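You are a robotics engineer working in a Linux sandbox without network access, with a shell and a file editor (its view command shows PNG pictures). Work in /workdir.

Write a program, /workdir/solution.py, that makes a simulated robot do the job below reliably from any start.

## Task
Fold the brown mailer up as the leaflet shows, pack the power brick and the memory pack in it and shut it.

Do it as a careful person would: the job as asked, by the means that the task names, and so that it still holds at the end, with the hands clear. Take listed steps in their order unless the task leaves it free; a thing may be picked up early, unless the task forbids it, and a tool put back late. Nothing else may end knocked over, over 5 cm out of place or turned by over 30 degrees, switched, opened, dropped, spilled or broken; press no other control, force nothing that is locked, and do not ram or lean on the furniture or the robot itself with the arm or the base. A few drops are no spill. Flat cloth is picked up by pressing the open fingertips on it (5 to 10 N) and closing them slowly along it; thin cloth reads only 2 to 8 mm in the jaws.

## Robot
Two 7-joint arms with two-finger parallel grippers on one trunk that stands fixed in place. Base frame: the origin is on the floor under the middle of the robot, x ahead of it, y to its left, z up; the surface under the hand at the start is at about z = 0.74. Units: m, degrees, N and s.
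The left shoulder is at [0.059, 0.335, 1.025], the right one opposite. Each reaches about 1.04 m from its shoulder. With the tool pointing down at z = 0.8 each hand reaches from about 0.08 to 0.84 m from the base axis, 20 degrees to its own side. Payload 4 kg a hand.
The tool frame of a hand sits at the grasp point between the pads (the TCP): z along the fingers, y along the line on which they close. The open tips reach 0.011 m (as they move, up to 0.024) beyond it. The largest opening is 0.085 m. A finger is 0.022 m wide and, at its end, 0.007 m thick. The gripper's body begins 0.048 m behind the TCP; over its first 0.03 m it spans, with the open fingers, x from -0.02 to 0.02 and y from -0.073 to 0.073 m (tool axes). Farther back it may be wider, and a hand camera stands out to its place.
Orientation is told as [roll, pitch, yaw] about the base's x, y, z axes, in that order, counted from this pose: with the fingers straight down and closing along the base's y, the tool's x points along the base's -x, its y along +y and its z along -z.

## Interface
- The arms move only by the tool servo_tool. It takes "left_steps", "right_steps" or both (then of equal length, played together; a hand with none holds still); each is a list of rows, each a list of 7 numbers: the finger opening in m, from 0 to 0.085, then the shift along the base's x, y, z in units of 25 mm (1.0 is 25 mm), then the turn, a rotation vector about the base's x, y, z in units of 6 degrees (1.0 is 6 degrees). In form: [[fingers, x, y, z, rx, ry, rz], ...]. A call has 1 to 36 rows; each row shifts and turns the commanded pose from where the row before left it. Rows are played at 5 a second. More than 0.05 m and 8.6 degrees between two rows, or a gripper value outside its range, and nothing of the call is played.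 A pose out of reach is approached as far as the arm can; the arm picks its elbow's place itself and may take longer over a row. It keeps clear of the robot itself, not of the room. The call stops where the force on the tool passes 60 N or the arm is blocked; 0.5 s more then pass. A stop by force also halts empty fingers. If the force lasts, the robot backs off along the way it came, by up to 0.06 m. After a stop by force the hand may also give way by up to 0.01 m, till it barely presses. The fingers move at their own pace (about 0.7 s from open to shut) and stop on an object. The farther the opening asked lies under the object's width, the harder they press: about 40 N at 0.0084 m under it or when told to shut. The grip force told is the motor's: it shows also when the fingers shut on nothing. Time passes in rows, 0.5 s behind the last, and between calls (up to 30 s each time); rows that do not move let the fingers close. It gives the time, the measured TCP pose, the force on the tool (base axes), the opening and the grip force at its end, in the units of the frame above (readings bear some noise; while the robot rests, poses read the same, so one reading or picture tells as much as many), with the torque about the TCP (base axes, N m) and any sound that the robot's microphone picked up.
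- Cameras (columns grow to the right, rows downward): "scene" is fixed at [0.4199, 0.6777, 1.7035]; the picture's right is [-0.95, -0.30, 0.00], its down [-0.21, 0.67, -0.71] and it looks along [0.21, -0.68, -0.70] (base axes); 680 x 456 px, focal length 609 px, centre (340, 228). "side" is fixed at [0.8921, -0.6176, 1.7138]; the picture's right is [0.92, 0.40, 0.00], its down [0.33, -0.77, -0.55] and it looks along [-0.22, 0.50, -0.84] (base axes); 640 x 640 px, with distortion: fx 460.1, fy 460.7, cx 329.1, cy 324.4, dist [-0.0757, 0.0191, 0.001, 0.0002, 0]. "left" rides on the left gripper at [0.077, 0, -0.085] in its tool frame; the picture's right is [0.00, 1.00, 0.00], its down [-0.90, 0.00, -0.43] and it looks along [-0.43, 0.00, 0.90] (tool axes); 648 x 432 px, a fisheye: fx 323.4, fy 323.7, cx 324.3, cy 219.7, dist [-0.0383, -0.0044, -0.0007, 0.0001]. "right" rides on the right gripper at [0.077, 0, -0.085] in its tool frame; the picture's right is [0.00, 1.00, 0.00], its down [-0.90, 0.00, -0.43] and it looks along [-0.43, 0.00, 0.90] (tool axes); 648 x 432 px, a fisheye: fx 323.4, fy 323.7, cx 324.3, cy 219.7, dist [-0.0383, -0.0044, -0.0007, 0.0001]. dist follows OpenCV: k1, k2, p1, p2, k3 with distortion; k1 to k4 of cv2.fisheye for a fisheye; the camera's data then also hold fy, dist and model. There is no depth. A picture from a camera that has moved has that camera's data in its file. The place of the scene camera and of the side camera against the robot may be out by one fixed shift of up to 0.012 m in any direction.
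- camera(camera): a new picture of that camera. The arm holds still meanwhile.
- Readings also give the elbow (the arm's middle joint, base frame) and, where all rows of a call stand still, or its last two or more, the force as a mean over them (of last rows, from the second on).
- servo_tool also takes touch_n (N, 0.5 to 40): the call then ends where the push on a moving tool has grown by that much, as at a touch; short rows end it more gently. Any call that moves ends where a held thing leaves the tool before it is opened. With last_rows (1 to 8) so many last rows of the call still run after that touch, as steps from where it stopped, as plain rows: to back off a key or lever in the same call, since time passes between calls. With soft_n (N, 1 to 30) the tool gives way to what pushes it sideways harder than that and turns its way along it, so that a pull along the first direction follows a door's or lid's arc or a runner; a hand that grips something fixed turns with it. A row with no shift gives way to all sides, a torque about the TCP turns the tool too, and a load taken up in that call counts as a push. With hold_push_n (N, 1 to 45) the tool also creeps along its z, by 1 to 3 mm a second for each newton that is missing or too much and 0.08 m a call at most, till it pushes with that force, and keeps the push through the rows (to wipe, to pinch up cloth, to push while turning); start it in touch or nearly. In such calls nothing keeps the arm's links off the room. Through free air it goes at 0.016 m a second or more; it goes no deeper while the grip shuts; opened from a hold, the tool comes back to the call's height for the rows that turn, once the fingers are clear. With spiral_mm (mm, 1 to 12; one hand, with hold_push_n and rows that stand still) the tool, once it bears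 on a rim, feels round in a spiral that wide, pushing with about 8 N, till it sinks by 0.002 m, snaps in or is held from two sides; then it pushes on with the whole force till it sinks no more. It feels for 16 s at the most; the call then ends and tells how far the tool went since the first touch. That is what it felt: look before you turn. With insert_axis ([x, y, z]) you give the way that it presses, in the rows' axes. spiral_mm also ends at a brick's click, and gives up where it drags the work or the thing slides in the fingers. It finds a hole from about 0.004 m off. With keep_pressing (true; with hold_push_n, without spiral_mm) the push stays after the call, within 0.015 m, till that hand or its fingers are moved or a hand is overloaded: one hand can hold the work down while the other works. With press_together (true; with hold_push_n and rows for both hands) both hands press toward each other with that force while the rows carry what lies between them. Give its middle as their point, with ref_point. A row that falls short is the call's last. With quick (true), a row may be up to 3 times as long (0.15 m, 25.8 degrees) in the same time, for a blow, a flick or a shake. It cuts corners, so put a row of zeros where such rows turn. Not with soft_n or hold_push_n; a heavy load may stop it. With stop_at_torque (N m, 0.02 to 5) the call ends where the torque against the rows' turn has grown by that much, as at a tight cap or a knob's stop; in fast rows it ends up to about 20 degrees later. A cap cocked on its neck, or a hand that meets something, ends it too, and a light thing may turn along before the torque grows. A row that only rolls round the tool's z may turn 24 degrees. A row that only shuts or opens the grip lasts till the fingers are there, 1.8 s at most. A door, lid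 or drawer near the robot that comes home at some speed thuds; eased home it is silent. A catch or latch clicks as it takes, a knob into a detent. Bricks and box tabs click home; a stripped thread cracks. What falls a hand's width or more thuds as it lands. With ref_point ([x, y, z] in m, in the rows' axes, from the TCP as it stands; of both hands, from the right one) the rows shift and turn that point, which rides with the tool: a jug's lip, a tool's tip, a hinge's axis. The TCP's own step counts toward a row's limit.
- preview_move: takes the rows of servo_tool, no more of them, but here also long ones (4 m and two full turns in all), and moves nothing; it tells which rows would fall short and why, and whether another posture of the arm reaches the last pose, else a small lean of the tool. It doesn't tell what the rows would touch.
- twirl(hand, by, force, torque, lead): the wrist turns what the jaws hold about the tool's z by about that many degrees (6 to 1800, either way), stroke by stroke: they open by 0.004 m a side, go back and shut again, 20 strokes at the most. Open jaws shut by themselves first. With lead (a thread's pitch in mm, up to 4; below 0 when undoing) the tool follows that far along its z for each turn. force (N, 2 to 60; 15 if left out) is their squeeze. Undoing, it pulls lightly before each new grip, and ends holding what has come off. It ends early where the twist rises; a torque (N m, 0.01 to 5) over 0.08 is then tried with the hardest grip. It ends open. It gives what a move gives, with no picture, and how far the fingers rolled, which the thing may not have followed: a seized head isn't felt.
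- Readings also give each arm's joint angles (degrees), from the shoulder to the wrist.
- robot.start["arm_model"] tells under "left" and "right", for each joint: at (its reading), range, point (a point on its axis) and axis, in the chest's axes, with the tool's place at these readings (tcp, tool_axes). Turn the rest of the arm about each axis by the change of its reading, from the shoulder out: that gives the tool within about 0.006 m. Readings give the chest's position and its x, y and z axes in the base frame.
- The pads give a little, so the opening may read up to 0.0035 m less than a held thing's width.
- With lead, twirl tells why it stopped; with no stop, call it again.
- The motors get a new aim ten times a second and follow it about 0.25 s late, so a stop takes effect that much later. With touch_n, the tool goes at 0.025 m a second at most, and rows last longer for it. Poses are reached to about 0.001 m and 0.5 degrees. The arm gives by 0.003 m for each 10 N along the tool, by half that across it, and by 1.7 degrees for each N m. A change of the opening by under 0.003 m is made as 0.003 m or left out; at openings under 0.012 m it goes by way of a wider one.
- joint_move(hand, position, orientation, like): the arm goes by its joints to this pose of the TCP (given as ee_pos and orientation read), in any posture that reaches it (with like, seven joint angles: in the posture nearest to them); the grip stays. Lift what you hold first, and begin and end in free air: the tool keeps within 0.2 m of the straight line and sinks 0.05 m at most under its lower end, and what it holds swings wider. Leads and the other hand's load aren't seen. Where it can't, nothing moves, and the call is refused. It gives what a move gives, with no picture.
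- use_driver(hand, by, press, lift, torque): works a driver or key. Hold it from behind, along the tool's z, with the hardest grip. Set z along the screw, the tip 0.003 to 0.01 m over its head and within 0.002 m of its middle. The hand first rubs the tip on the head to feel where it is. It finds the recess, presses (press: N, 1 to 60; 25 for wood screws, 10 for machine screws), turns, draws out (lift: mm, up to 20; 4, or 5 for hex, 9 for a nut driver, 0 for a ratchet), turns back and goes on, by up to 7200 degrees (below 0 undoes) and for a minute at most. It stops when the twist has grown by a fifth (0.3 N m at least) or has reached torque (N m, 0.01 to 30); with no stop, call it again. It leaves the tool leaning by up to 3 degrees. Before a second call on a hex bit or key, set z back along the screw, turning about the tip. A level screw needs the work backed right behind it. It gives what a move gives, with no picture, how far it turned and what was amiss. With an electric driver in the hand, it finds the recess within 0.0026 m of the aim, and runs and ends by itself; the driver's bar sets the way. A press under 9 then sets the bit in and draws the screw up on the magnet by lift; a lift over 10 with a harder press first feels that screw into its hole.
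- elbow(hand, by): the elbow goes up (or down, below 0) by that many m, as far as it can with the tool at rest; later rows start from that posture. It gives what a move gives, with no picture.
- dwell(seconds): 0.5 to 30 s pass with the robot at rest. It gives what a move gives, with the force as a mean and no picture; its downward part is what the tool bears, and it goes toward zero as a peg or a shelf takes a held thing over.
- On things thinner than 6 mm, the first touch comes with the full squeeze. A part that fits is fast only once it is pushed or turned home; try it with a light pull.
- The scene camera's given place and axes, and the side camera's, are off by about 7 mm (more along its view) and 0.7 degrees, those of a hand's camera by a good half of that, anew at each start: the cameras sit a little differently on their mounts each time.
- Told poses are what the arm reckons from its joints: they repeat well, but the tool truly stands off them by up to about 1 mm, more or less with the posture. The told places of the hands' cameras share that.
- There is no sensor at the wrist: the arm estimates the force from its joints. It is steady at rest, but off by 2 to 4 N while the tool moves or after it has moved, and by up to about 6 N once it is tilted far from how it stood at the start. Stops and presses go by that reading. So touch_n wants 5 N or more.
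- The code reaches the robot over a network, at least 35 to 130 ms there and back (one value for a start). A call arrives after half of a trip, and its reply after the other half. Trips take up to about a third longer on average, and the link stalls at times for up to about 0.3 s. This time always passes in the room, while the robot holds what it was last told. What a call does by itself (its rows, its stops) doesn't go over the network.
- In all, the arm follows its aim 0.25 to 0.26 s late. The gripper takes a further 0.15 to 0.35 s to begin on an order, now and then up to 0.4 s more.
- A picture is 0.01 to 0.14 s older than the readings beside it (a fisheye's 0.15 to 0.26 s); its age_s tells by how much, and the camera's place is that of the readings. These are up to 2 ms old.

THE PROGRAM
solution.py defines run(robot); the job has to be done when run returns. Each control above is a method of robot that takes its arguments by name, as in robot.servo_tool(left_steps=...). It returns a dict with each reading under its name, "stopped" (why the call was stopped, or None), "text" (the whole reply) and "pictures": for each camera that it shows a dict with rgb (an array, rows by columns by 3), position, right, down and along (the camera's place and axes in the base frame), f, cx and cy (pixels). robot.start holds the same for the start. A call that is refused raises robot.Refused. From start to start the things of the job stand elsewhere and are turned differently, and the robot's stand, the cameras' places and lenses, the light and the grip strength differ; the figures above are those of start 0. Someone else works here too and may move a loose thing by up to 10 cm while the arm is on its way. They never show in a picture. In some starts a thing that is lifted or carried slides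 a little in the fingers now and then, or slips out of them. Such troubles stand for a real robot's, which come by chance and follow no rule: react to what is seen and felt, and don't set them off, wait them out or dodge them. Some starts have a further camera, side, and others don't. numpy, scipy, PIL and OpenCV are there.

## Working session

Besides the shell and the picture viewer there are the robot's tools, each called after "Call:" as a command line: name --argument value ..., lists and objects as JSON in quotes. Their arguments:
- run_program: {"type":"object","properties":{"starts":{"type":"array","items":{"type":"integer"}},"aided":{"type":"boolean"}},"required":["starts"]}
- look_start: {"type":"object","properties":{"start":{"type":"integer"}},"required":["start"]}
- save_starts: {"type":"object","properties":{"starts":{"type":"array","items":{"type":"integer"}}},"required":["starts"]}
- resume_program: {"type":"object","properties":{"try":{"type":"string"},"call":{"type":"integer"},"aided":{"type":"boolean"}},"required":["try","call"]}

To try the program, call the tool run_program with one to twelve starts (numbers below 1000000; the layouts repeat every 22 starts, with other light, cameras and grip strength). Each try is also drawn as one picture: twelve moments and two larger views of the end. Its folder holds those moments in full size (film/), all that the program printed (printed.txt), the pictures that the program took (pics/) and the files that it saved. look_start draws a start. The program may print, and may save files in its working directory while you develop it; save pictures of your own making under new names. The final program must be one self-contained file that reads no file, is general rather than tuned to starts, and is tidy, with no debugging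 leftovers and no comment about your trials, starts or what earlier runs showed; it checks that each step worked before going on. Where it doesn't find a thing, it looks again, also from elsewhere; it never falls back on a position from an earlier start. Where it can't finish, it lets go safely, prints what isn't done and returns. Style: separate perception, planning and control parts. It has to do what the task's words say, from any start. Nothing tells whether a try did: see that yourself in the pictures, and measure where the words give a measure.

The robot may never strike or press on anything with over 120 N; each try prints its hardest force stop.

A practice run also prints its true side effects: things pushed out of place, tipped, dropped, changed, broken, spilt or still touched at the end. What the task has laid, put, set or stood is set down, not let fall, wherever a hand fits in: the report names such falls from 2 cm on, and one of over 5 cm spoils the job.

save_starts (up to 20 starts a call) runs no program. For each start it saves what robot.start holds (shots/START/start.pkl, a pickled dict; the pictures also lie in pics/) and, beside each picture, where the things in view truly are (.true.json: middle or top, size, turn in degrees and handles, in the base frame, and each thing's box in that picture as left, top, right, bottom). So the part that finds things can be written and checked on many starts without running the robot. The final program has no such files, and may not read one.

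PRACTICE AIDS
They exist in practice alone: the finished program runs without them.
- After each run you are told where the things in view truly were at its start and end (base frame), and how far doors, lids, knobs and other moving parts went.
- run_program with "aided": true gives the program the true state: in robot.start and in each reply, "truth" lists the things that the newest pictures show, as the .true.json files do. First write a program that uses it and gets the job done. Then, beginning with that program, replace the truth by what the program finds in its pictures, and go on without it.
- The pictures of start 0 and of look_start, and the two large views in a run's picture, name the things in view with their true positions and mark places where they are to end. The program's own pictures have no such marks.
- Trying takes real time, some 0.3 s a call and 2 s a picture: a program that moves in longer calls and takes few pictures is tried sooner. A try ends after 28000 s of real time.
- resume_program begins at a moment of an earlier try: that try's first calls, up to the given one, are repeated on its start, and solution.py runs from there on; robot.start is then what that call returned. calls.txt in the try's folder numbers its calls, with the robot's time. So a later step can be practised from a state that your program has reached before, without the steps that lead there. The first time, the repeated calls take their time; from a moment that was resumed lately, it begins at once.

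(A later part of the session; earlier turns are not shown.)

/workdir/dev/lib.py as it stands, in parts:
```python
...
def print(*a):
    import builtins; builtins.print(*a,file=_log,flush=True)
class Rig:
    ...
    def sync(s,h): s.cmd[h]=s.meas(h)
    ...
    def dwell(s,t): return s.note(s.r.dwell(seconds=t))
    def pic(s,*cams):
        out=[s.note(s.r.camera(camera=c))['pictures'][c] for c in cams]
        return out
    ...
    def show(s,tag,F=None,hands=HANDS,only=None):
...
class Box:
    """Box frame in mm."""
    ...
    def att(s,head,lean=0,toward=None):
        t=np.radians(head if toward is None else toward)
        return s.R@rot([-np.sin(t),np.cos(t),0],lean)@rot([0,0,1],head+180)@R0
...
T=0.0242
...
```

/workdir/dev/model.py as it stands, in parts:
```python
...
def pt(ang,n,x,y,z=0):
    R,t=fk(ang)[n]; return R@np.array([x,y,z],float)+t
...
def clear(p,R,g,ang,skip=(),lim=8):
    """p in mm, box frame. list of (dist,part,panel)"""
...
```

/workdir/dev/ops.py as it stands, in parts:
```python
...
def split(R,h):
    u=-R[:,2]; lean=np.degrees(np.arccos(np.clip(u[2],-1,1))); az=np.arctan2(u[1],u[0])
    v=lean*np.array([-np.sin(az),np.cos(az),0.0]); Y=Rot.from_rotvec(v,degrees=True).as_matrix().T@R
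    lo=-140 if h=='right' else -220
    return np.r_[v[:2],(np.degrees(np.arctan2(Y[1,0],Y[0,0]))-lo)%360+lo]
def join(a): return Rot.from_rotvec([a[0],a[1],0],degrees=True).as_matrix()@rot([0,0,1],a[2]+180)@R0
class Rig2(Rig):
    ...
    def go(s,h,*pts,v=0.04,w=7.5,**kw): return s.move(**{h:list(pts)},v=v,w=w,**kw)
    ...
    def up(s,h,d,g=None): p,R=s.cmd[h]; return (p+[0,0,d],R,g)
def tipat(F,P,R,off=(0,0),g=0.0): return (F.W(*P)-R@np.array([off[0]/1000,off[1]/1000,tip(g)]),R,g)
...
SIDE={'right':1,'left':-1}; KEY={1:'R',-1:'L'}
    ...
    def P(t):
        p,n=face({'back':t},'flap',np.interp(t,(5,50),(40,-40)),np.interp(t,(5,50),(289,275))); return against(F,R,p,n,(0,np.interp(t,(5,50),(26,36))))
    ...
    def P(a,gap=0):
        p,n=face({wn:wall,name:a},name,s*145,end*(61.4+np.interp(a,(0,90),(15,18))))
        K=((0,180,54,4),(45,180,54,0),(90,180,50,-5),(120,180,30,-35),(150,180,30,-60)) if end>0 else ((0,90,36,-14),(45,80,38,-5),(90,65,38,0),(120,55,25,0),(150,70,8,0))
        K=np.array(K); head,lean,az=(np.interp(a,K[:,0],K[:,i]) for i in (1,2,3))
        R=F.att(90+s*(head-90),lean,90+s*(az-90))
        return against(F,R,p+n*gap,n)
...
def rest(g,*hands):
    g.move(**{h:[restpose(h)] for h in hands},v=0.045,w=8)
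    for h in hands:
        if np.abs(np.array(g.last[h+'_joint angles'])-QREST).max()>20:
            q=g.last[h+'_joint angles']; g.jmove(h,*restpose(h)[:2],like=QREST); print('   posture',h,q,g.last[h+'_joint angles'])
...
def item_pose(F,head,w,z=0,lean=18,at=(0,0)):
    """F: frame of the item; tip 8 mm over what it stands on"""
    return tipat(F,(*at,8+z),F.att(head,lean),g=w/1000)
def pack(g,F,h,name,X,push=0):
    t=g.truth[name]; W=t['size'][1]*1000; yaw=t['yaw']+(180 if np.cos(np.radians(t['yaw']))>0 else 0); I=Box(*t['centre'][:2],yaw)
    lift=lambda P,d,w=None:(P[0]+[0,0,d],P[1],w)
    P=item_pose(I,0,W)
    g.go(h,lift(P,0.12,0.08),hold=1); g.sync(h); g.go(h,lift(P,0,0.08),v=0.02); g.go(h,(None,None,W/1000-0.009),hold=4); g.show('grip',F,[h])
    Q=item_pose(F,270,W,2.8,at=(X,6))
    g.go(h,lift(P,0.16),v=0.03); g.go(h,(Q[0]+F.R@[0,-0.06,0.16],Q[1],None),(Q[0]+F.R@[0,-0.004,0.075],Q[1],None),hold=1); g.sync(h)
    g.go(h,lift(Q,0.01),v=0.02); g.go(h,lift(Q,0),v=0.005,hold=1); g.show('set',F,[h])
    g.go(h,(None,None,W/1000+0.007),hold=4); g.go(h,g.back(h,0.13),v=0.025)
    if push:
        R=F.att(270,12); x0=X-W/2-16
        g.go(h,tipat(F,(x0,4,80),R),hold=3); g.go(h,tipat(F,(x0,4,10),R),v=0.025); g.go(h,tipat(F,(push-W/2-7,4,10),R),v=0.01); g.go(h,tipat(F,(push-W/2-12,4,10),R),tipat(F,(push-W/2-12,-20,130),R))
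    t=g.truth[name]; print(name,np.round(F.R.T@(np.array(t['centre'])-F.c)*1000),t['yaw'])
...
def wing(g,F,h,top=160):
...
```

```bash
cd /workdir; cat dev/model.py; echo -----; cat dev/kin.py; echo ----; cat dev/fake.py; echo ----; cat dev/cam.py; echo ---; cat dev/mont.py; cat dev/last.sh; ls runs | tail -5; ls runs/044_start0
```

```text
"""Mailer model (mm) and hand boxes for offline checks."""
import numpy as np
from lib import rot, tip
H=1.4
def arc(cx,cy,r,a0,a1,n=5): return [(cx+r*np.cos(a),cy+r*np.sin(a)) for a in np.radians(np.linspace(a0,a1,n))]
def mir(P): return P+[(-x,y) for x,y in P[::-1]]
PAN={'base':(None,None,None,mir([(103.3,-61.4),(103.3,61.4)])),
 'front':('base',(0,-61.4),(-1,0),mir([(0,-119.4),(7,-122.3),(10,-129.4),(100,-129.4),(100,-61.4)])),
 'back':('base',(0,61.4),(1,0),mir([(100,61.4),(100,129.5)])),
 'lid':('back',(0,129.5),(1,0),mir([(92.2,129.5),(92.2,249)])),
 'flap':('lid',(0,249),(1,0),mir([(87,249)]+arc(62,285.5,25,0,90)))}
for s,k in ((1,'R'),(-1,'L')):
    f=lambda P,t=1:[(s*x,t*y) for x,y in P]
    ear=[(100,64.5),(154,64.5),(158.2,70),(158.2,112.5),(133.7,126),(100,128.5)]
    PAN['fear'+k]=('front',(s*100,0),(0,-s),f(ear,-1)); PAN['bear'+k]=('back',(s*100,0),(0,-s),f(ear))
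    PAN['wing'+k]=('lid',(s*92.2,0),(0,-s),f([(92.2,131.5),(112,138),(122,144.5),(132,154),(141.7,168),(151,182),(151,220),(92.2,241.5)]))
    PAN['outer'+k]=('base',(s*103.3,0),(0,-s),f([(103.3,-63),(171.3,-63),(171.3,63),(103.3,63)]))
    PAN['top'+k]=('outer'+k,(s*171.3,0),(0,-s),f([(171.3,-59.6),(178.3,-59.6),(178.3,59.6),(171.3,59.6)]))
    PAN['inner'+k]=('top'+k,(s*178.3,0),(0,-s),f([(178.3,-59.6),(245.3,-56.6),(245.3,56.6),(178.3,59.6)]))
def fk(ang):
    out={}
    for n,(par,pt,ax,_) in PAN.items():
        if par is None: out[n]=(np.eye(3),np.array([0,0,H])); continue
        R,t=out[par]; Q=rot([*ax,0],ang.get(n,0)); p=np.array([*pt,0.])
        out[n]=(R@Q,R@(p-Q@p)+t)
    return out
def pt(ang,n,x,y,z=0):
    R,t=fk(ang)[n]; return R@np.array([x,y,z],float)+t
import cv2
def samples(P,d=5):
    P=np.array(P,np.float32); o=[]
    for a,b in zip(P,np.roll(P,-1,0)): o+=list(np.linspace(a,b,int(np.linalg.norm(b-a)/2.5)+2))
    for x in np.arange(P[:,0].min(),P[:,0].max(),d):
        for y in np.arange(P[:,1].min(),P[:,1].max(),d):
            if cv2.pointPolygonTest(P,(float(x),float(y)),False)>0: o.append((x,y))
    return np.c_[np.array(o),np.zeros(len(o))]
SAM={n:samples(v[3]) for n,v in PAN.items()}
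def boxes(g):
    t=tip(g/1000)*1000; h=g/2; B={}
    k=63+11*g/85; zk=-64+24*g/85
    for s in (1,-1):
        Y=lambda a,b:(min(s*a,s*b),max(s*a,s*b))
        B[f'pad{s}']=((-11,11),Y(h,h+7),(t-37,t))
        B[f'dist{s}']=((-13.5,13.5),Y(h,h+15),(t-44,t-28))
        B[f'dist2{s}']=((-13.5,13.5),Y(h,h+32),(t-57,t-44))
        B[f'link{s}']=((-20,20),Y(h*0.5,(h+32+k)/2),(zk,t-50 if t-50>zk else zk+1))
        B[f'knuck{s}']=((-20,20),Y(0,k),(-80,zk+8))
    B['palm']=((-20,20),(-30,30),(-90,-48))
    B['base']=((-37.5,37.5),(-30,30),(-150,-80));B['base2']=((-22,22),(-42,42),(-150,-80))
    B['wrist']=((-45,45),(-25,25),(-300,-130));B['wrist2']=((-25,25),(-45,45),(-300,-130));B['wrist3']=((-36,36),(-36,36),(-300,-130))
    B['cam']=((62,100),(-21,21),(-112,-80)); B['vis']=((40,78),(-46,46),(-175,-145)); B['bbox']=((-57,-37),(-20,20),(-140,-88))
    return {n:np.array(b,float) for n,b in B.items()}
def sdf(b,P):
    q=np.abs(P-b.mean(1))-(b[:,1]-b[:,0])/2
def hpts(p,R,g):
    o=[]
    for b in boxes(g).values():
        G=np.stack(np.meshgrid(*[np.linspace(a,c,max(2,int((c-a)/12)+1)) for a,c in b]),-1).reshape(-1,3); o.append(G)
    return np.vstack(o)@R.T+p
def clear(p,R,g,ang,skip=(),lim=8):
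    """p in mm, box frame. list of (dist,part,panel)"""
    K=fk(ang); out=[]; B=boxes(g)
    for n,(Q,t) in K.items():
        P=(SAM[n]@Q.T+t-p)@R
        best={}
        for k,b in B.items():
            kk=k.rstrip('-1') if k[-1]=='1' else k
            if (kk,n) in skip or (kk,'*') in skip: continue
            best[kk]=min(best.get(kk,1e9),sdf(b,P).min()-H)
        k=min(best,key=best.get)
        if best[k]<lim: out.append((round(best[k]),k,n))
    for k,b in B.items():
        if k.startswith('pad'): continue
        z=(np.stack(np.meshgrid(*b),-1).reshape(-1,3)@R.T+p)[:,2].min()
        if z<lim: out.append((round(z),k,'table'))
    return sorted(out)
def handhand(a,b):
    P=(hpts(*a)-b[0])@b[1]; return round(min(sdf(x,P).min() for x in boxes(b[2]).values()))
-----
import sys; sys.path.insert(0,'/workdir/dev')
from ops import *; from builtins import print
S0=pickle.load(open('/workdir/shots/0/start.pkl','rb'))
CH={h:Chain(S0['arm_model'][h],np.array(S0['chest position'])) for h in HANDS}
def follow(h,q,p0,R0_,p1,R1):
    a,b=split(R0_,h),split(R1,h); n=int(max(2,np.linalg.norm(p1-p0)/0.02,np.linalg.norm(a-b)/5)); out=[]
    for t in np.linspace(0,1,n+1)[1:]:
        q,e=CH[h].ik(p0+(p1-p0)*t,join(a+(b-a)*t),q,it=15); out.append((q,e))
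    return out
if __name__=='__main__':
    import json
    # how well does the plain pseudo-inverse predict the arm's choice?
    for h in HANDS:
        L=[json.loads(l) for l in open('/workdir/runs/028_start0/joints.jsonl')]
        for a,b in zip(L,L[1:]):
            qa,qb=np.array(a[h+'_joint angles']),np.array(b[h+'_joint angles'])
            if np.abs(qa-qb).max()<15: continue
            o=follow(h,np.radians(qa),np.array(a[h+'_ee_pos']),rpy(*a[h+'_orientation']),np.array(b[h+'_ee_pos']),rpy(*b[h+'_orientation']))
            print(h,round(b['t']),np.round(qb).astype(int),np.round(np.degrees(o[-1][0])-qb).astype(int))
    for s in (1,2,3,4,5):
        d=pickle.load(open(f'/workdir/shots/{s}/start.pkl','rb')); print(d['chest position'],np.round(d['arm_model']['right']['point'][1],3),d['right_joint angles'],d['right_ee_pos'],d['left_ee_pos'])
SH={h:np.array([0.059,-0.335*SIDE[h],1.025]) for h in HANDS}
def psi(h,q):
    p,R,P,A=CH[h].fk(q); S=P[1];E=P[3];W=P[5]; a=(W-S)/np.linalg.norm(W-S); up=np.array([0,0,1.])-a*a[2]; up/=np.linalg.norm(up)
    return np.degrees(np.arctan2((E-S)@np.cross(up,a),(E-S)@up))*SIDE[h]*-1*-1
def posture(h,p,R,ps,q0=None):
    q=np.radians([20,35,20,85,-15,65,0]) if q0 is None else q0
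    q,e=CH[h].ik(p,R,q)
    for i in range(80):
        d=ps-psi(h,q)
        if abs(d)<0.5: break
        pp,RR,P,A=CH[h].fk(q); J=np.vstack([np.cross(A,pp-P).T,A.T]); n=np.linalg.svd(J)[2][-1]
        g=(psi(h,q+n*1e-3)-psi(h,q))/1e-3
        q,e=CH[h].ik(p,R,q+n*np.clip(d/g,-0.1,0.1))
    return q
def simulate(h,q,path):
    p0,R0_=CH[h].fk(q)[:2]; out=[]
    for p,R,*_ in path:
        out+=follow(h,q,p0,R0_,p,R); q=out[-1][0]; p0,R0_=p,R
    Q=np.degrees([o[0] for o in out]); err=max(o[1] for o in out); rng=np.degrees(CH[h].rng)
    m=np.minimum(Q-rng[:,0],rng[:,1]-Q).min(0)
    return f"err {err*1000:.0f} margin {m.min():.0f}(j{m.argmin()+1}) q6 {Q[:,5].min():.0f}..{Q[:,5].max():.0f} q4min {Q[:,3].min():.0f} end {np.round(Q[-1]).astype(int)} psi {psi(h,q):.0f}"
----
"""Kinematic stand-in for the robot: finds joint limits without the simulator."""
import sys,inspect; sys.path.insert(0,'/workdir/dev')
import numpy as np, pickle
from lib import Chain,rpy,to_rpy,Rot,HANDS
class Refused(Exception): pass
class Fake:
    Refused=Refused
    def __init__(s,start=0,q=None,verbose=True):
        S=pickle.load(open(f'/workdir/shots/{start}/start.pkl','rb')); s.S=S; s.verbose=verbose
        s.ch={h:Chain(S['arm_model'][h],np.array(S['chest position'])) for h in HANDS}
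        s.q={h:np.radians(S[h+'_joint angles'] if q is None else q) for h in HANDS}; s.g={h:0.0 for h in HANDS}; s.t=0; s.issues=[]
        s.start=dict(S,**s.reply())
    def reply(s,**kw):
        r={'t':s.t,'stopped':None,'text':'','pictures':{'side':None,'scene':None,'left':None,'right':None}}
        for h in HANDS:
            p,R,P,A=s.ch[h].fk(s.q[h]); r.update({h+'_ee_pos':list(p),h+'_orientation':list(to_rpy(R)),h+'_contact_force':[0,0,0],h+'_gripper_width':s.g[h],h+'_gripper_force':0,h+'_joint angles':list(np.round(np.degrees(s.q[h]),1)),h+'_elbow':list(P[3])})
        return dict(r,**kw)
    def where(s): return '<'.join(f'{f.function}:{f.lineno}' for f in inspect.stack()[2:] if f.function not in('_move','move','go','<module>','servo_tool'))
    def servo_tool(s,left_steps=None,right_steps=None,**kw):
        for h,rows in (('left',left_steps),('right',right_steps)):
            if not rows: continue
            c=s.ch[h]; p,R=c.fk(s.q[h])[:2]; Q=[];E=[];W=[]
            for r in rows:
                assert np.linalg.norm(r[1:4])<=2.0001 and np.linalg.norm(r[4:])*6<=8.6,r
                p=p+np.array(r[1:4])*0.025; R=Rot.from_rotvec(np.array(r[4:])*6,degrees=True).as_matrix()@R
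                s.q[h],e=c.ik(p,R,s.q[h],it=20); s.g[h]=r[0]; Q.append(s.q[h]); E.append(e); W.append(c.fk(s.q[h])[2])
            Q=np.array(Q); m=np.degrees(np.minimum(Q-c.rng[:,0],c.rng[:,1]-Q).min(0)); q6=np.degrees(Q[:,5]).min(); W=np.array(W)
            seg=lambda P:np.vstack([np.linspace(P[1],P[3],9),np.linspace(P[3],P[5],8),np.linspace(P[5],P[6],4)])
            A=np.vstack([seg(P) for P in W]); o='left' if h=='right' else 'right'; B=seg(s.ch[o].fk(s.q[o])[2])
            post=np.hypot(A[:,0]-0.0,A[:,1]).min(); arm=np.linalg.norm(seg(W[-1])[:,None]-B,axis=2).min(); ymax=np.abs(A[:,1]).max()
            if max(E)>0.001 or m.min()<6 or q6<12 or post<0.16 or arm<0.14 or ymax>0.52:
                s.issues.append(f"{h} err {max(E)*1000:.0f} margin {m.min():.0f}(j{m.argmin()+1}) q6 {q6:.0f} post {post:.2f} arm {arm:.2f} y {ymax:.2f} {np.round(np.degrees(Q[-1])).astype(int)} {s.where()}")
                if s.verbose: print('  ##',s.issues[-1])
        s.t+=0.5+0.2*len(left_steps or right_steps); return s.reply()
    def joint_move(s,hand,position,orientation,like=None):
        s.q[hand],e=s.ch[hand].ik(np.array(position),rpy(*orientation),np.radians(like) if like else s.q[hand]); s.t+=5; return s.reply()
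    def dwell(s,seconds): s.t+=seconds; return s.reply()
    def camera(s,camera): return s.reply()
----
import numpy as np, cv2, json, pickle
from PIL import Image
def load(path):
    d=json.load(open(path.replace('.png','.json')))
    for k in ('position','right','down','along'): d[k]=np.array(d[k],float)
    d['rgb']=np.array(Image.open(path).convert('RGB'))
    return d
def project(c,P):
    P=np.asarray(P,float); sh=P.shape[:-1]; P=P.reshape(-1,3)-c['position']
    x=P@c['right']; y=P@c['down']; z=P@c['along']
    f=c['f']; fy=c.get('fy',f); m=c.get('model')
    if m=='fisheye':
        r=np.hypot(x,y); th=np.arctan2(r,z); k=c['dist']
        td=th*(1+k[0]*th**2+k[1]*th**4+k[2]*th**6+k[3]*th**8)
        s=td/np.maximum(r,1e-9); u=x*s; v=y*s
    else:
        z=np.maximum(z,1e-6); u=x/z; v=y/z
        if m is not None:
            k1,k2,p1,p2,k3=c['dist']; r2=u*u+v*v; g=1+k1*r2+k2*r2**2+k3*r2**3
            u,v=u*g+2*p1*u*v+p2*(r2+2*u*u), v*g+p1*(r2+2*v*v)+2*p2*u*v
    return np.stack([c['cx']+f*u,c['cy']+fy*v],-1).reshape(*sh,2)
def rectify(c,origin,eu,ev,nu,nv):
    U,V=np.meshgrid(np.arange(nu),np.arange(nv))
    P=np.asarray(origin)+U[...,None]*np.asarray(eu)+V[...,None]*np.asarray(ev)
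    uv=project(c,P).astype(np.float32)
    return cv2.remap(c['rgb'],uv[...,0],uv[...,1],cv2.INTER_CUBIC)
---
import sys,glob,re
from PIL import Image
# mont.py [run] N : montage of the last N pictures
runs=sorted(glob.glob('/workdir/runs/*'),key=lambda p:int(p.split('/')[-1].split('_')[0]))
a=sys.argv[1:]
d=runs[-1]
if a and a[0].startswith('r'): d=glob.glob('/workdir/runs/%03d_*'%int(a[0][1:]))[0]; a=a[1:]
fs=sorted(glob.glob(d+'/pics/*.png'),key=lambda p:int(p.split('/')[-1].split('_')[0]))
sel=fs[-int(a[0]):] if len(a)==1 else [fs[int(i)] for i in a]
print([f.split('/')[-1] for f in sel])
if not sel: sys.exit()
n=len(sel); c=1 if n==1 else 2 if n<=4 else 3; r=(n+c-1)//c
M=Image.new('RGB',(c*648,r*440))
for i,f in enumerate(sel):
    im=Image.open(f)
    if 'side' in f or 'scene' in f:
        sys.path.insert(0,'/workdir/dev'); import cam,numpy as np,os
        cc=cam.load(f); P=[float(x) for x in os.environ.get('AT','0.6,-0.11,0.8').split(',')]
        u,v=cam.project(cc,P); k=cc['f']/np.linalg.norm(cc['position']-P)*0.3
        im=im.crop((int(u-k),int(v-k*0.68),int(u+k),int(v+k*0.68))).resize((648,440),Image.BICUBIC)
    M.paste(im,((i%c)*648,(i//c)*440))
M.save('/workdir/view/a.png')
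#!/bin/bash
d=$(ls -d /workdir/runs/* | sort -V | tail -1); echo $d $(date +%H:%M); cat $d/log.txt | cut -c1-260 | tail -${1:-80}
040_start0
041_start0
042_start0
043_start0
044_start0
calls.txt
film
film.png
joints.jsonl
log.txt
pics
printed.txt
solution.py
```

```bash
cd /workdir; cat runs/044_start0/log.txt | cut -c1-220 | sed -E 's/ (L|R)(BE|FE|IW|OW|WT)=[0-9]+//g' | head -50; cat runs/044_start0/calls.txt | tail -70 | head -40 | cut -c1-150
```

```text
[0] 503s start: L(-290.7,-92.9,260.0) f(3,-0,-0) g0 R(368.3,-92.4,260.3) f(0,-1,1) g0 M(0,0,1;-90,0)
[3] 512s grip: R(523.5,257.4,28.0) f(-1,-1,1) g51 M(0,0,1;-90,0) BW=91 FW=89
[7] 521s set: R(15.2,2.4,37.2) f(0,2,11) g51 M(-151,-60,1;-81,0) BW=91 FW=89
memory pack [28. 11.  9.] 179.0
[17] 548s grip: L(-432.2,201.4,28.8) f(2,-0,0) g42 M(-127,-79,1;-70,0) BW=90 lid=6
   !  heard: thud
[21] 556s set: L(-15.3,1.0,45.6) f(-3,-4,22) g42 M(-53,-140,-634;-109,69) 
power brick [-14.   8.  21.] 180.0
[29] 576s held: L(-64.2,-62.9,52.5) f(-1,1,1) g0 R(369.7,-91.4,259.9) f(-0,0,0) g0 M(-53,-140,-634;-109,69) 
[31] 580s w20: R(150.2,59.6,141.6) f(-1,-0,1) g0 M(-53,-140,-634;-109,69) 
[32] 581s w40: R(147.4,42.6,141.5) f(-2,0,1) g0 M(-53,-140,-634;-109,69) 
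[33] 583s w60: R(137.4,26.7,141.0) f(-0,-0,1) g0 M(-53,-140,-634;-109,69) 
[34] 585s w80: R(122.8,14.5,141.6) f(-1,1,0) g0 M(-53,-140,-634;-109,69) 
[35] 586s w100: R(106.1,8.2,141.4) f(-1,1,1) g0 M(-53,-140,-634;-109,69) 
[36] 588s w120: R(88.7,5.4,140.6) f(-2,-0,2) g0 M(-53,-140,-634;-109,69) 
[37] 589s w140: R(71.4,9.3,139.7) f(-1,-1,1) g0 M(-53,-140,-634;-109,69) 
[38] 590s w160: R(56.7,20.4,139.4) f(-0,-0,2) g0 M(-53,-140,-634;-109,69) 
[39] 595s over: R(56.6,20.3,139.5) f(-1,-0,2) g0 M(-53,-140,-634;-109,69) 
[43] 603s free: L(-64.3,-63.0,152.5) f(1,0,-1) g0 R(176.4,-11.8,222.9) f(-1,0,2) g0 M(-53,-140,-634;-109,69) 
[44] 606s rest: L(-291.2,-91.7,260.8) f(3,-1,0) g0 R(368.1,-92.0,260.6) f(-1,0,2) g0 M(-53,-140,-634;-109,69) 
178 441.5 s servo_tool
179 442.9 s servo_tool
180 444.3 s servo_tool
181 445.3 s servo_tool
182 448.8 s servo_tool
183 454.1 s servo_tool
184 454.2 s camera
185 458.8 s servo_tool
186 460.6 s servo_tool
187 462.0 s servo_tool
188 463.2 s servo_tool
189 469.9 s servo_tool
190 474.7 s servo_tool
191 478.5 s servo_tool
192 482.3 s servo_tool
193 484.7 s servo_tool
194 486.6 s servo_tool
195 488.1 s servo_tool
196 489.1 s servo_tool
197 490.5 s servo_tool
198 491.9 s servo_tool
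199 493.4 s servo_tool
200 494.4 s servo_tool
201 498.1 s servo_tool
202 503.4 s servo_tool
203 508.0 s servo_tool
204 510.1 s servo_tool
205 512.3 s servo_tool
206 514.3 s servo_tool
207 518.8 s servo_tool
208 520.2 s servo_tool
209 521.4 s servo_tool
210 524.0 s servo_tool
211 526.0 s servo_tool
212 527.5 s servo_tool
213 528.8 s servo_tool
214 530.2 s servo_tool
215 531.8 s servo_tool
216 537.0 s servo_tool
217 543.5 s servo_tool
```

View /workdir/runs/044_start0/film.png

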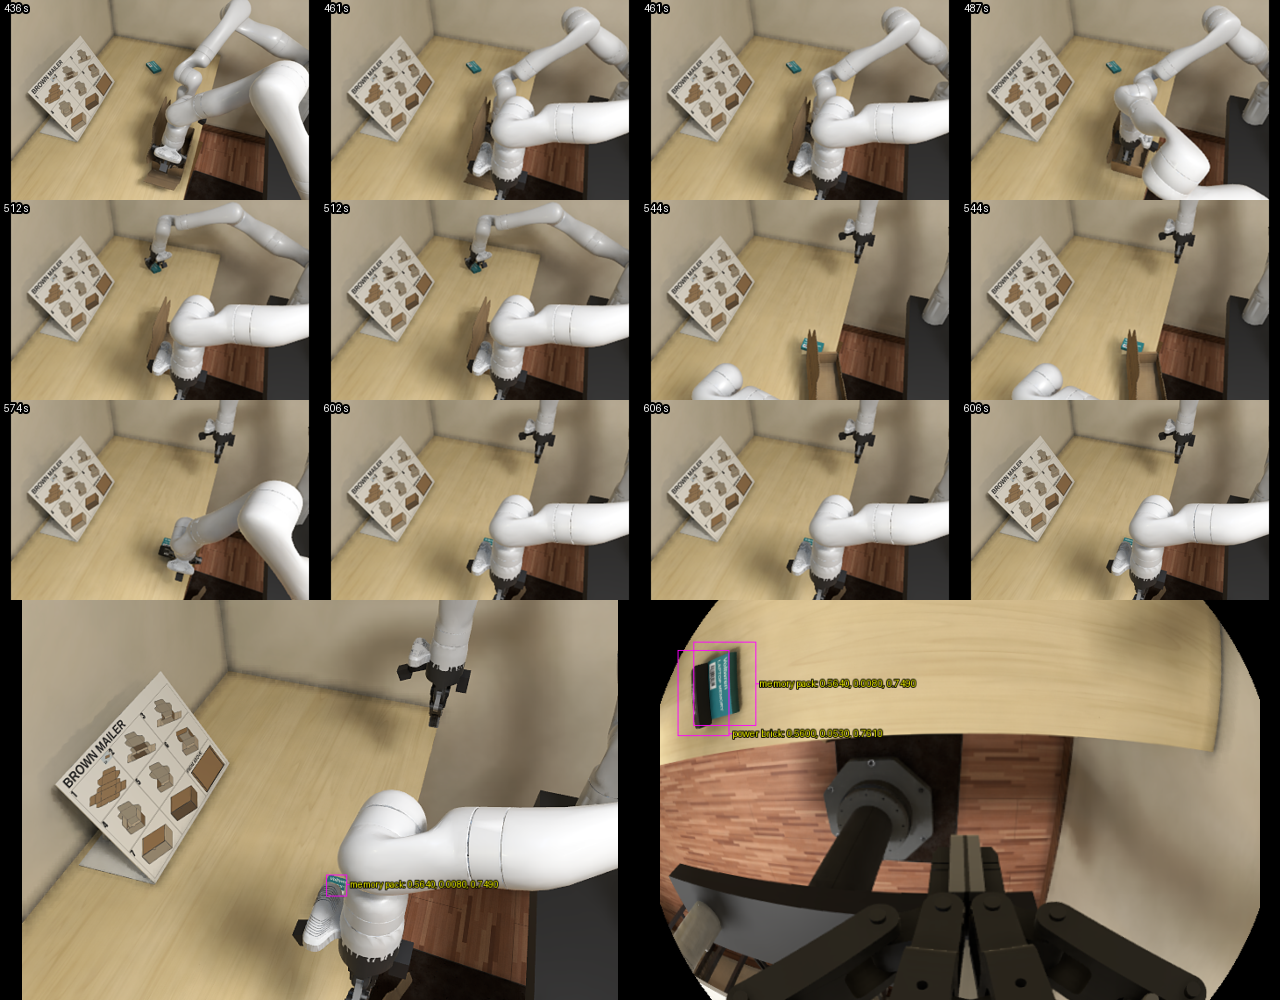

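```bash
cd /workdir; cat > /tmp/c.py <<'E'
import sys; sys.path.insert(0,'/workdir/dev')
from ops import *; from builtins import print
F=Box(0.552,0.039,-90); ang=dict(front=90,back=90,**{k+s:90 for k in('fear','bear','outer','top','inner') for s in 'LR'})
I=Box(0.815,-0.488,138); P=item_pose(I,0,52); Q=item_pose(F,270,52,2.8,at=(16,6))
a=(P[0]+[0,0,.16],P[1]); b=(Q[0]+F.R@[0,-.06,.16],Q[1])
for t in np.linspace(0,1,11):
    p=a[0]+(b[0]-a[0])*t; R=join(split(a[1],'right')*(1-t)+split(b[1],'right')*t)
    print(round(t,1),M.clear(F.R.T@(p-F.c)*1000,F.R.T@R,52,ang,lim=20))
E
python3 /tmp/c.py
python3 - <<'E'
import re
s=open('/workdir/dev/ops.py').read()
s=s.replace("g.go(h,lift(P,0.16),v=0.03); g.go(h,(Q[0]+F.R@[0,-0.06,0.16],Q[1],None),(Q[0]+F.R@[0,-0.004,0.075],Q[1],None),hold=1)","g.go(h,lift(P,0.14),v=0.03); g.go(h,(Q[0]+F.R@[0.3*SIDE[h],-0.04,0.12],Q[1],None),(Q[0]+F.R@[0,-0.04,0.12],Q[1],None),(Q[0]+F.R@[0,-0.004,0.075],Q[1],None),hold=1)")
open('/workdir/dev/ops.py','w').write(s)
E
```

```text
0.0 []
0.1 []
0.2 []
0.3 []
0.4 []
0.5 []
0.6 []
0.7 [(7, 'pad', 'wingR'), (15, 'knuck', 'flap')]
0.8 []
0.9 []
1.0 []
```

Call:
resume_program --try "043_start0" --call 202 --aided true

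```text
start 0: the program ran to its end; ended at 606 s after 45 calls; force stops 0; side effects: none; picture: runs/045_start0/film.png
truly, at the start (base frame, m): brown mailer middle [0.594, -0.115, 0.741], turned -87.0 degrees; power brick middle [0.768, 0.203, 0.752], turned 158.0 degrees; brown mailer inside top [0.598, -0.114, 0.743], turned -87.0 degrees; memory pack middle [0.815, -0.488, 0.749], turned 138.0 degrees; brown mailer right inner wall middle [0.604, -0.326, 0.741], turned to 0.0 degrees (shut 90.0, open 0.0); brown mailer right wall top middle [0.602, -0.289, 0.741], turned to 0.0 degrees (shut 90.0, open 0.0); brown mailer right front ear middle [0.506, -0.246, 0.741], turned to -0.0 degrees (shut 90.0, open 0.0); brown mailer right outer wall middle [0.6, -0.252, 0.741], turned to 0.0 degrees (shut 90.0, open 0.0); brown mailer right back ear middle [0.694, -0.238, 0.741], turned to 0.0 degrees (shut 90.0, open 0.0); brown mailer front wall middle [0.499, -0.119, 0.741], turned to 0.0 degrees (shut 90.0, open 0.0); brown mailer right lid wing middle [0.789, -0.223, 0.741], turned to 0.0 degrees (shut 90.0, open 0.0)
truly, at the end (base frame, m): brown mailer middle [0.552, 0.039, 0.741], turned -90.0 degrees; power brick middle [0.556, 0.055, 0.755], turned 180.0 degrees; brown mailer inside top [0.556, 0.039, 0.743], turned -90.0 degrees; memory pack middle [0.563, -0.01, 0.752], turned -175.0 degrees; brown mailer left lid wing middle [0.616, 0.157, 0.87], turned to -0.4 degrees (shut 90.0, open 0.0); brown mailer left wall top middle [0.552, 0.139, 0.809], turned to 93.2 degrees (shut 90.0, open 0.0); brown mailer left front ear middle [0.519, 0.139, 0.774], turned to 89.6 degrees (shut 90.0, open 0.0); brown mailer left outer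 wall middle [0.552, 0.143, 0.776], turned to 89.6 degrees (shut 90.0, open 0.0); brown mailer left inner wall middle [0.552, 0.136, 0.776], turned to 86.2 degrees (shut 90.0, open 0.0); brown mailer left back ear middle [0.586, 0.139, 0.775], turned to 89.5 degrees (shut 90.0, open 0.0); brown mailer right lid wing middle [0.59, -0.053, 0.871], turned to 88.8 degrees (shut 90.0, open 0.0); brown mailer tuck flap middle [0.618, 0.039, 0.96], turned to 1.1 degrees (shut 90.0, open 0.0); brown mailer right wall top middle [0.552, -0.061, 0.809], turned to 92.9 degrees (shut 90.0, open 0.0); brown mailer right front ear middle [0.519, -0.061, 0.774], turned to 89.6 degrees (shut 90.0, open 0.0); brown mailer lid middle [0.616, 0.039, 0.869], turned to -0.9 degrees (shut 90.0, open 0.0); brown mailer right outer wall middle [0.552, -0.064, 0.776], turned to 89.6 degrees (shut 90.0, open 0.0)
truly, parts that move: brown mailer right inner wall turns from 90 (shut) to 0 (open) degrees: 0 at the start, 0 to 86.5 on the way, 86.5 at the end; brown mailer right wall top turns from 90 (shut) to 0 (open) degrees: 0 at the start, 0 to 92.9 on the way, 92.9 at the end; brown mailer right front ear turns from 90 (shut) to 0 (open) degrees: -0 at the start, -0 to 89.6 on the way, 89.6 at the end; brown mailer right outer wall turns from 90 (shut) to 0 (open) degrees: 0 at the start, 0 to 89.6 on the way, 89.6 at the end; brown mailer right back ear turns from 90 (shut) to 0 (open) degrees: 0 at the start, 0 to 0 on the way, 0 at the end; brown mailer front wall turns from 90 (shut) to 0 (open) degrees: 0 at the start, 0 to 91.1 on the way, 90.9 at the end; brown mailer right lid wing turns from 90 (shut) to 0 (open) degrees: 0 at the start, 0 to 152.6 on the way, 88.8 at the end; brown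 mailer left lid wing turns from 90 (shut) to 0 (open) degrees: -0.4 at the start, -0.4 to -0.4 on the way, -0.4 at the end
```

```bash
cd /workdir; dev/last.sh | sed -E 's/ (L|R)(BE|FE|IW|OW|WT)=[0-9]+//g'; AT=0.55,0.04,0.82 python3 dev/mont.py 3
```

```text
/workdir/runs/045_start0 02:58
[0] 503s start: L(-290.7,-92.9,260.0) f(3,-0,-0) g0 R(368.3,-92.4,260.3) f(0,-1,1) g0 M(0,0,1;-90,0) FW=89
[3] 512s grip: R(522.1,257.1,28.7) f(-1,-0,2) g51 M(0,0,1;-90,0) BW=91 FW=89
[7] 521s set: R(16.6,0.7,31.7) f(0,-0,2) g51 M(0,0,1;-90,0) BW=91 FW=89
memory pack [49. 11. 12.] -175.0
[17] 547s grip: L(-432.0,201.3,28.9) f(3,0,0) g42 M(0,0,1;-90,0) FW=89
[21] 557s set: L(-16.7,-1.0,31.9) f(1,-0,1) g42 M(0,0,1;-90,0) BW=91 FW=89
power brick [-16.   5.  15.] -180.0
[29] 574s held: L(-64.5,-61.4,94.3) f(1,-3,26) g0 R(369.7,-91.3,259.4) f(1,-0,1) g0 M(0,1,1;-90,0) BW=91 FW=91
[31] 579s w20: R(151.2,59.7,141.0) f(-1,2,0) g0 M(0,1,2;-90,0) BW=91 FW=91 lid=4 RLW=11
[32] 580s w40: R(148.3,42.8,140.9) f(1,2,0) g0 M(0,0,3;-90,1) BW=91 FW=91 lid=5 RLW=27
[33] 582s w60: R(138.1,26.8,140.4) f(2,2,0) g0 M(0,0,2;-90,0) BW=91 FW=91 lid=4 RLW=52
[34] 583s w80: R(123.9,15.0,141.2) f(3,3,1) g0 M(0,0,2;-90,0) BW=91 FW=91 lid=2 RLW=76
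[35] 585s w100: R(106.7,7.3,140.9) f(2,1,1) g0 M(0,0,2;-90,0) FW=91 lid=2 RLW=100
[36] 586s w120: R(89.0,4.8,140.6) f(1,1,1) g0 M(0,0,1;-90,0) FW=91 RLW=118
[37] 588s w140: R(71.8,9.4,139.6) f(-1,-1,2) g0 M(0,0,1;-90,0) BW=90 FW=91 RLW=136
[38] 589s w160: R(57.0,19.6,139.0) f(-1,-3,0) g0 M(0,0,1;-90,0) BW=89 FW=91 lid=-2 RLW=153
[39] 594s over: R(57.0,19.9,139.2) f(-1,-3,0) g0 M(0,1,1;-90,0) BW=89 FW=91 lid=-2 RLW=153
[43] 602s free: L(-65.3,-61.2,195.2) f(1,1,-1) g0 R(176.5,-10.7,222.3) f(-1,0,-0) g0 M(0,0,1;-90,0) FW=91 RLW=89
[44] 605s rest: L(-292.2,-92.9,261.9) f(2,-1,0) g0 R(368.7,-90.5,260.1) f(0,0,0) g0 M(0,0,1;-90,0) FW=91 RLW=89
['280_side.png', '296_side.png', '301_side.png']
```

View /workdir/view/a.png

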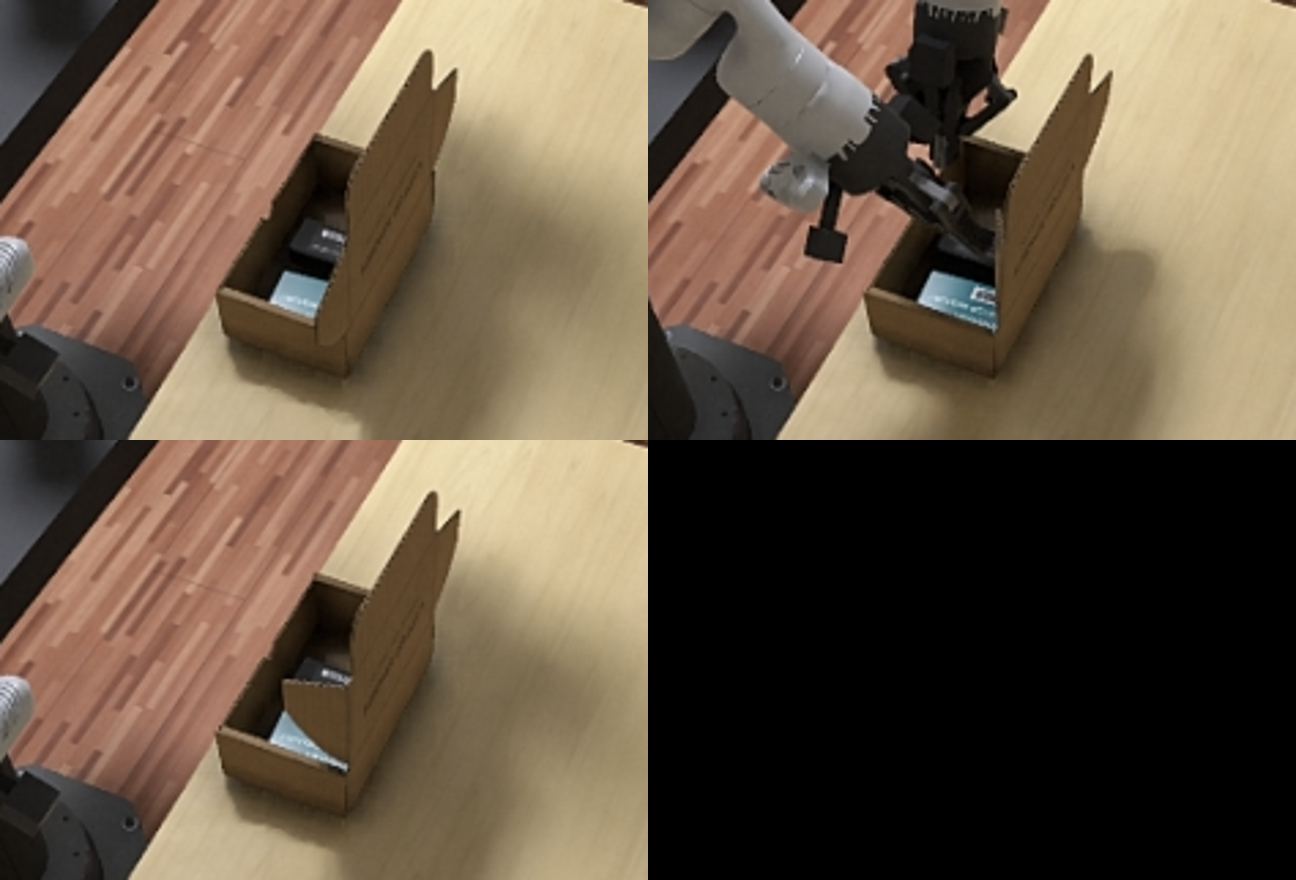

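```bash
cd /workdir; cat >> dev/ops.py <<'E'
def flap(g,F,h,top=107,X=0):
    def P(lid,a,dz=0):
        p=M.pt({'back':90,'lid':lid,'flap':a},'flap',X,310.5,-1.4*min(1,a/45)); return tipat(F,p+[0,0,dz],F.att(270,np.interp(a,(0,top),(0,18))),(np.interp(a,(0,top),(0,3)),0))
    g.go(h,tipat(F,(X+SIDE[h]*120,-60,290),F.att(270)),P(0,0,35),P(0,0,8),hold=1); g.sync(h)
    g.go(h,P(0,0,-2.5),v=0.004,hold=1); g.show('on edge',F,[h])
    g.go(h,P(5,6,-2.5),v=0.005,hold=1); g.show('dragged',F,[h])
    for a in np.linspace(6,top,8)[1:]:
        g.go(h,P(np.interp(a,(6,45),(5,0)),a,np.interp(a,(6,45),(-2.5,-1.5))),v=0.005,hold=1); g.show(f'f{a:.0f}',F,[h])
    g.dwell(3); g.pic('side')
    g.go(h,*[P(0,a,1) for a in np.linspace(top,55,6)],v=0.01); g.go(h,g.up(h,0.04)); g.show('free',F,[h])
E
cat > solution.py <<'E'
import sys; sys.path.insert(0,'/workdir/dev')
from ops import *
from lib import print
def run(robot):
    g=Rig2(robot); F=Box(0.552,0.039,-90)
    g.strict=False; g.show('start',F)
    wing(g,F,'left',164); rest(g,'left','right'); g.show('rest',F); g.pic('side')
    flap(g,F,'right'); g.pic('side')
E
tail -3 runs/045_start0/calls.txt
```

```text
245 602.4 s servo_tool
246 605.4 s servo_tool
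247 605.5 s camera
```

Call:
resume_program --try "045_start0" --call 246 --aided true

```text
start 0: the program ran to its end; ended at 675 s after 35 calls; force stops 0; side effects: none; picture: runs/046_start0/film.png
truly, at the start (base frame, m): brown mailer middle [0.594, -0.115, 0.741], turned -87.0 degrees; power brick middle [0.768, 0.203, 0.752], turned 158.0 degrees; brown mailer inside top [0.598, -0.114, 0.743], turned -87.0 degrees; memory pack middle [0.815, -0.488, 0.749], turned 138.0 degrees; brown mailer right inner wall middle [0.604, -0.326, 0.741], turned to 0.0 degrees (shut 90.0, open 0.0); brown mailer right wall top middle [0.602, -0.289, 0.741], turned to 0.0 degrees (shut 90.0, open 0.0); brown mailer right front ear middle [0.506, -0.246, 0.741], turned to -0.0 degrees (shut 90.0, open 0.0); brown mailer right outer wall middle [0.6, -0.252, 0.741], turned to 0.0 degrees (shut 90.0, open 0.0); brown mailer right back ear middle [0.694, -0.238, 0.741], turned to 0.0 degrees (shut 90.0, open 0.0); brown mailer front wall middle [0.499, -0.119, 0.741], turned to 0.0 degrees (shut 90.0, open 0.0); brown mailer right lid wing middle [0.789, -0.223, 0.741], turned to 0.0 degrees (shut 90.0, open 0.0)
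truly, at the end (base frame, m): brown mailer middle [0.557, 0.041, 0.741], turned -89.0 degrees; power brick middle [0.561, 0.057, 0.755], turned -180.0 degrees; brown mailer inside top [0.561, 0.041, 0.743], turned -89.0 degrees; memory pack middle [0.568, -0.008, 0.752], turned -175.0 degrees; brown mailer tuck flap middle [0.594, 0.041, 0.945], turned to 60.1 degrees (shut 90.0, open 0.0); brown mailer lid middle [0.62, 0.041, 0.869], turned to 0.1 degrees (shut 90.0, open 0.0); brown mailer right lid wing middle [0.595, -0.052, 0.87], turned to 88.0 degrees (shut 90.0, open 0.0); brown mailer left lid wing middle [0.593, 0.132, 0.87], turned to 92.5 degrees (shut 90.0, open 0.0); brown mailer right wall top middle [0.558, -0.059, 0.809], turned to 92.8 degrees (shut 90.0, open 0.0); brown mailer left wall top middle [0.556, 0.141, 0.809], turned to 93.1 degrees (shut 90.0, open 0.0); brown mailer back wall middle [0.619, 0.041, 0.776], turned to 89.3 degrees (shut 90.0, open 0.0); brown mailer front wall middle [0.496, 0.04, 0.775], turned to 90.5 degrees (shut 90.0, open 0.0); brown mailer right inner wall middle [0.558, -0.056, 0.776], turned to 86.6 degrees (shut 90.0, open 0.0); brown mailer left inner wall middle [0.556, 0.137, 0.776], turned to 86.3 degrees (shut 90.0, open 0.0); brown mailer right outer wall middle [0.558, -0.063, 0.776], turned to 89.6 degrees (shut 90.0, open 0.0); brown mailer left outer wall middle [0.556, 0.144, 0.776], turned to 89.6 degrees (shut 90.0, open 0.0)
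truly, parts that move: brown mailer right inner wall turns from 90 (shut) to 0 (open) degrees: 0 at the start, 0 to 86.6 on the way, 86.6 at the end; brown mailer right wall top turns from 90 (shut) to 0 (open) degrees: 0 at the start, 0 to 92.9 on the way, 92.8 at the end; brown mailer right front ear turns from 90 (shut) to 0 (open) degrees: -0 at the start, -0 to 89.6 on the way, 89.6 at the end; brown mailer right outer wall turns from 90 (shut) to 0 (open) degrees: 0 at the start, 0 to 89.6 on the way, 89.6 at the end; brown mailer right back ear turns from 90 (shut) to 0 (open) degrees: 0 at the start, 0 to 0 on the way, 0 at the end; brown mailer front wall turns from 90 (shut) to 0 (open) degrees: 0 at the start, 0 to 91.1 on the way, 90.5 at the end; brown mailer right lid wing turns from 90 (shut) to 0 (open) degrees: 0 at the start, 0 to 152.6 on the way, 88 at the end; brown mailer left lid wing turns from 90 (shut) to 0 (open) degrees: -0.4 at the start, -0.4 to 159.3 on the way, 92.5 at the end
```

```bash
cd /workdir; dev/last.sh | sed -E 's/ (L|R)(BE|FE|IW|OW|WT)=[0-9]+//g'; AT=0.55,0.04,0.86 python3 dev/mont.py 4; tail -3 runs/046_start0/calls.txt
```

```text
/workdir/runs/046_start0 03:04
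[0] 605s start: L(-292.2,-92.8,261.9) f(2,-1,0) g0 R(368.6,-90.8,260.1) f(0,0,0) g0 M(0,0,1;-90,0) FW=91 RLW=89
[4] 614s held: L(-291.7,-92.9,261.5) f(2,-0,0) g0 R(63.3,-63.4,94.7) f(-2,-0,26) g0 M(0,0,2;-90,0) BW=89 FW=91 RLW=89
[6] 619s w20: L(-150.3,59.4,141.6) f(-1,1,1) g0 M(0,0,2;-90,0) BW=91 FW=91 LLW=12 lid=2 RLW=89
[7] 620s w41: L(-147.2,42.3,141.0) f(-1,3,1) g0 M(-1,-1,2;-89,0) BW=91 FW=91 LLW=31 lid=2 RLW=88
[8] 622s w62: L(-136.7,25.1,141.0) f(-3,2,1) g0 M(-1,-1,2;-89,0) BW=91 FW=91 LLW=55 lid=2 RLW=88
[9] 623s w82: L(-121.8,14.0,140.7) f(-2,2,0) g0 M(-1,-1,2;-89,0) FW=91 LLW=81 RLW=88
[10] 625s w102: L(-104.1,6.4,141.3) f(-2,1,1) g0 M(-1,-1,2;-89,0) FW=91 LLW=104 RLW=88
[11] 627s w123: L(-85.5,5.8,140.3) f(-0,-1,1) g0 M(-1,-1,1;-89,0) FW=91 LLW=124 RLW=88
[12] 628s w144: L(-68.5,11.5,139.5) f(-1,-1,0) g0 M(-1,-1,1;-89,0) FW=91 LLW=142 RLW=88
[13] 630s w164: L(-53.7,23.2,139.3) f(0,-1,1) g0 M(-1,-1,1;-89,0) FW=91 LLW=159 lid=-3 RLW=88
[14] 634s over: L(-54.1,23.3,139.3) f(0,-1,2) g0 M(-1,-1,1;-89,0) FW=91 LLW=159 lid=-3 RLW=88
[18] 642s free: L(-176.5,-11.1,222.6) f(1,2,1) g0 R(63.4,-63.9,195.0) f(0,-1,-1) g0 M(-1,-1,1;-89,0) FW=91 LLW=93 RLW=88
[19] 645s rest: L(-290.7,-91.2,260.2) f(2,-0,1) g0 R(369.5,-92.5,260.2) f(-1,0,-0) g0 M(-1,-1,1;-89,0) FW=91 LLW=93 RLW=88
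   !  right hand out of reach, approached as far as the arm can: row 29 (row 29: joint 4 at its end (1 is at the shoulder); short by 0.011 m and 0.0 degrees)
   joints [-17.9, 17.0, -23.1, 96.7, 7.1, 67.7, -7.3] [32.1, 61.6, -37.3, 5.3, 35.6, 114.1, 144.3]
[22] 655s on edge: R(0.8,61.6,274.5) f(-0,-0,3) g0 M(-1,-1,1;-89,0) BW=89 FW=91 LLW=93 RLW=88
[23] 657s dragged: R(1.0,40.5,274.2) f(1,1,6) g0 M(-1,-1,1;-89,0) BW=90 FW=91 LLW=93 lid=4 RLW=88
[24] 658s f20: R(1.0,31.3,272.9) f(2,1,7) g0 M(-1,-1,1;-89,0) BW=90 FW=91 LLW=93 lid=6 RLW=88
[25] 660s f35: R(1.0,23.4,271.3) f(2,-0,13) g0 M(-1,-1,1;-89,0) BW=90 FW=91 LLW=93 lid=8 RLW=88 TF=3
[26] 661s f49: R(1.0,15.0,268.6) f(3,-3,22) g0 M(-1,-1,2;-89,0) BW=90 FW=90 LLW=93 lid=8 RLW=88 TF=10
[27] 663s f64: R(0.8,4.3,243.6) f(2,2,7) g0 M(-1,-1,4;-89,2) BW=89 FW=90 LLW=93 RLW=88 TF=61
[28] 664s f78: R(0.2,-1.6,227.1) f(2,-2,6) g0 M(-1,0,4;-89,2) BW=89 FW=90 LLW=93 RLW=88 TF=78
[29] 666s f93: R(-0.0,-4.3,211.8) f(-2,-1,4) g0 M(-2,1,3;-89,1) BW=89 FW=90 LLW=92 RLW=88 TF=92
[30] 667s f107: R(-0.3,-2.7,196.2) f(-1,-2,2) g0 M(-2,5,2;-89,0) BW=89 FW=90 LLW=92 RLW=88 TF=106
[34] 675s free: R(-0.5,9.5,290.7) f(0,0,0) g0 M(-2,5,1;-89,0) BW=89 FW=90 LLW=92 RLW=88 TF=60
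['317_side.png', '322_side.png', '335_side.png', '338_side.png']
279 673.9 s servo_tool
280 674.7 s servo_tool
281 674.8 s camera
```

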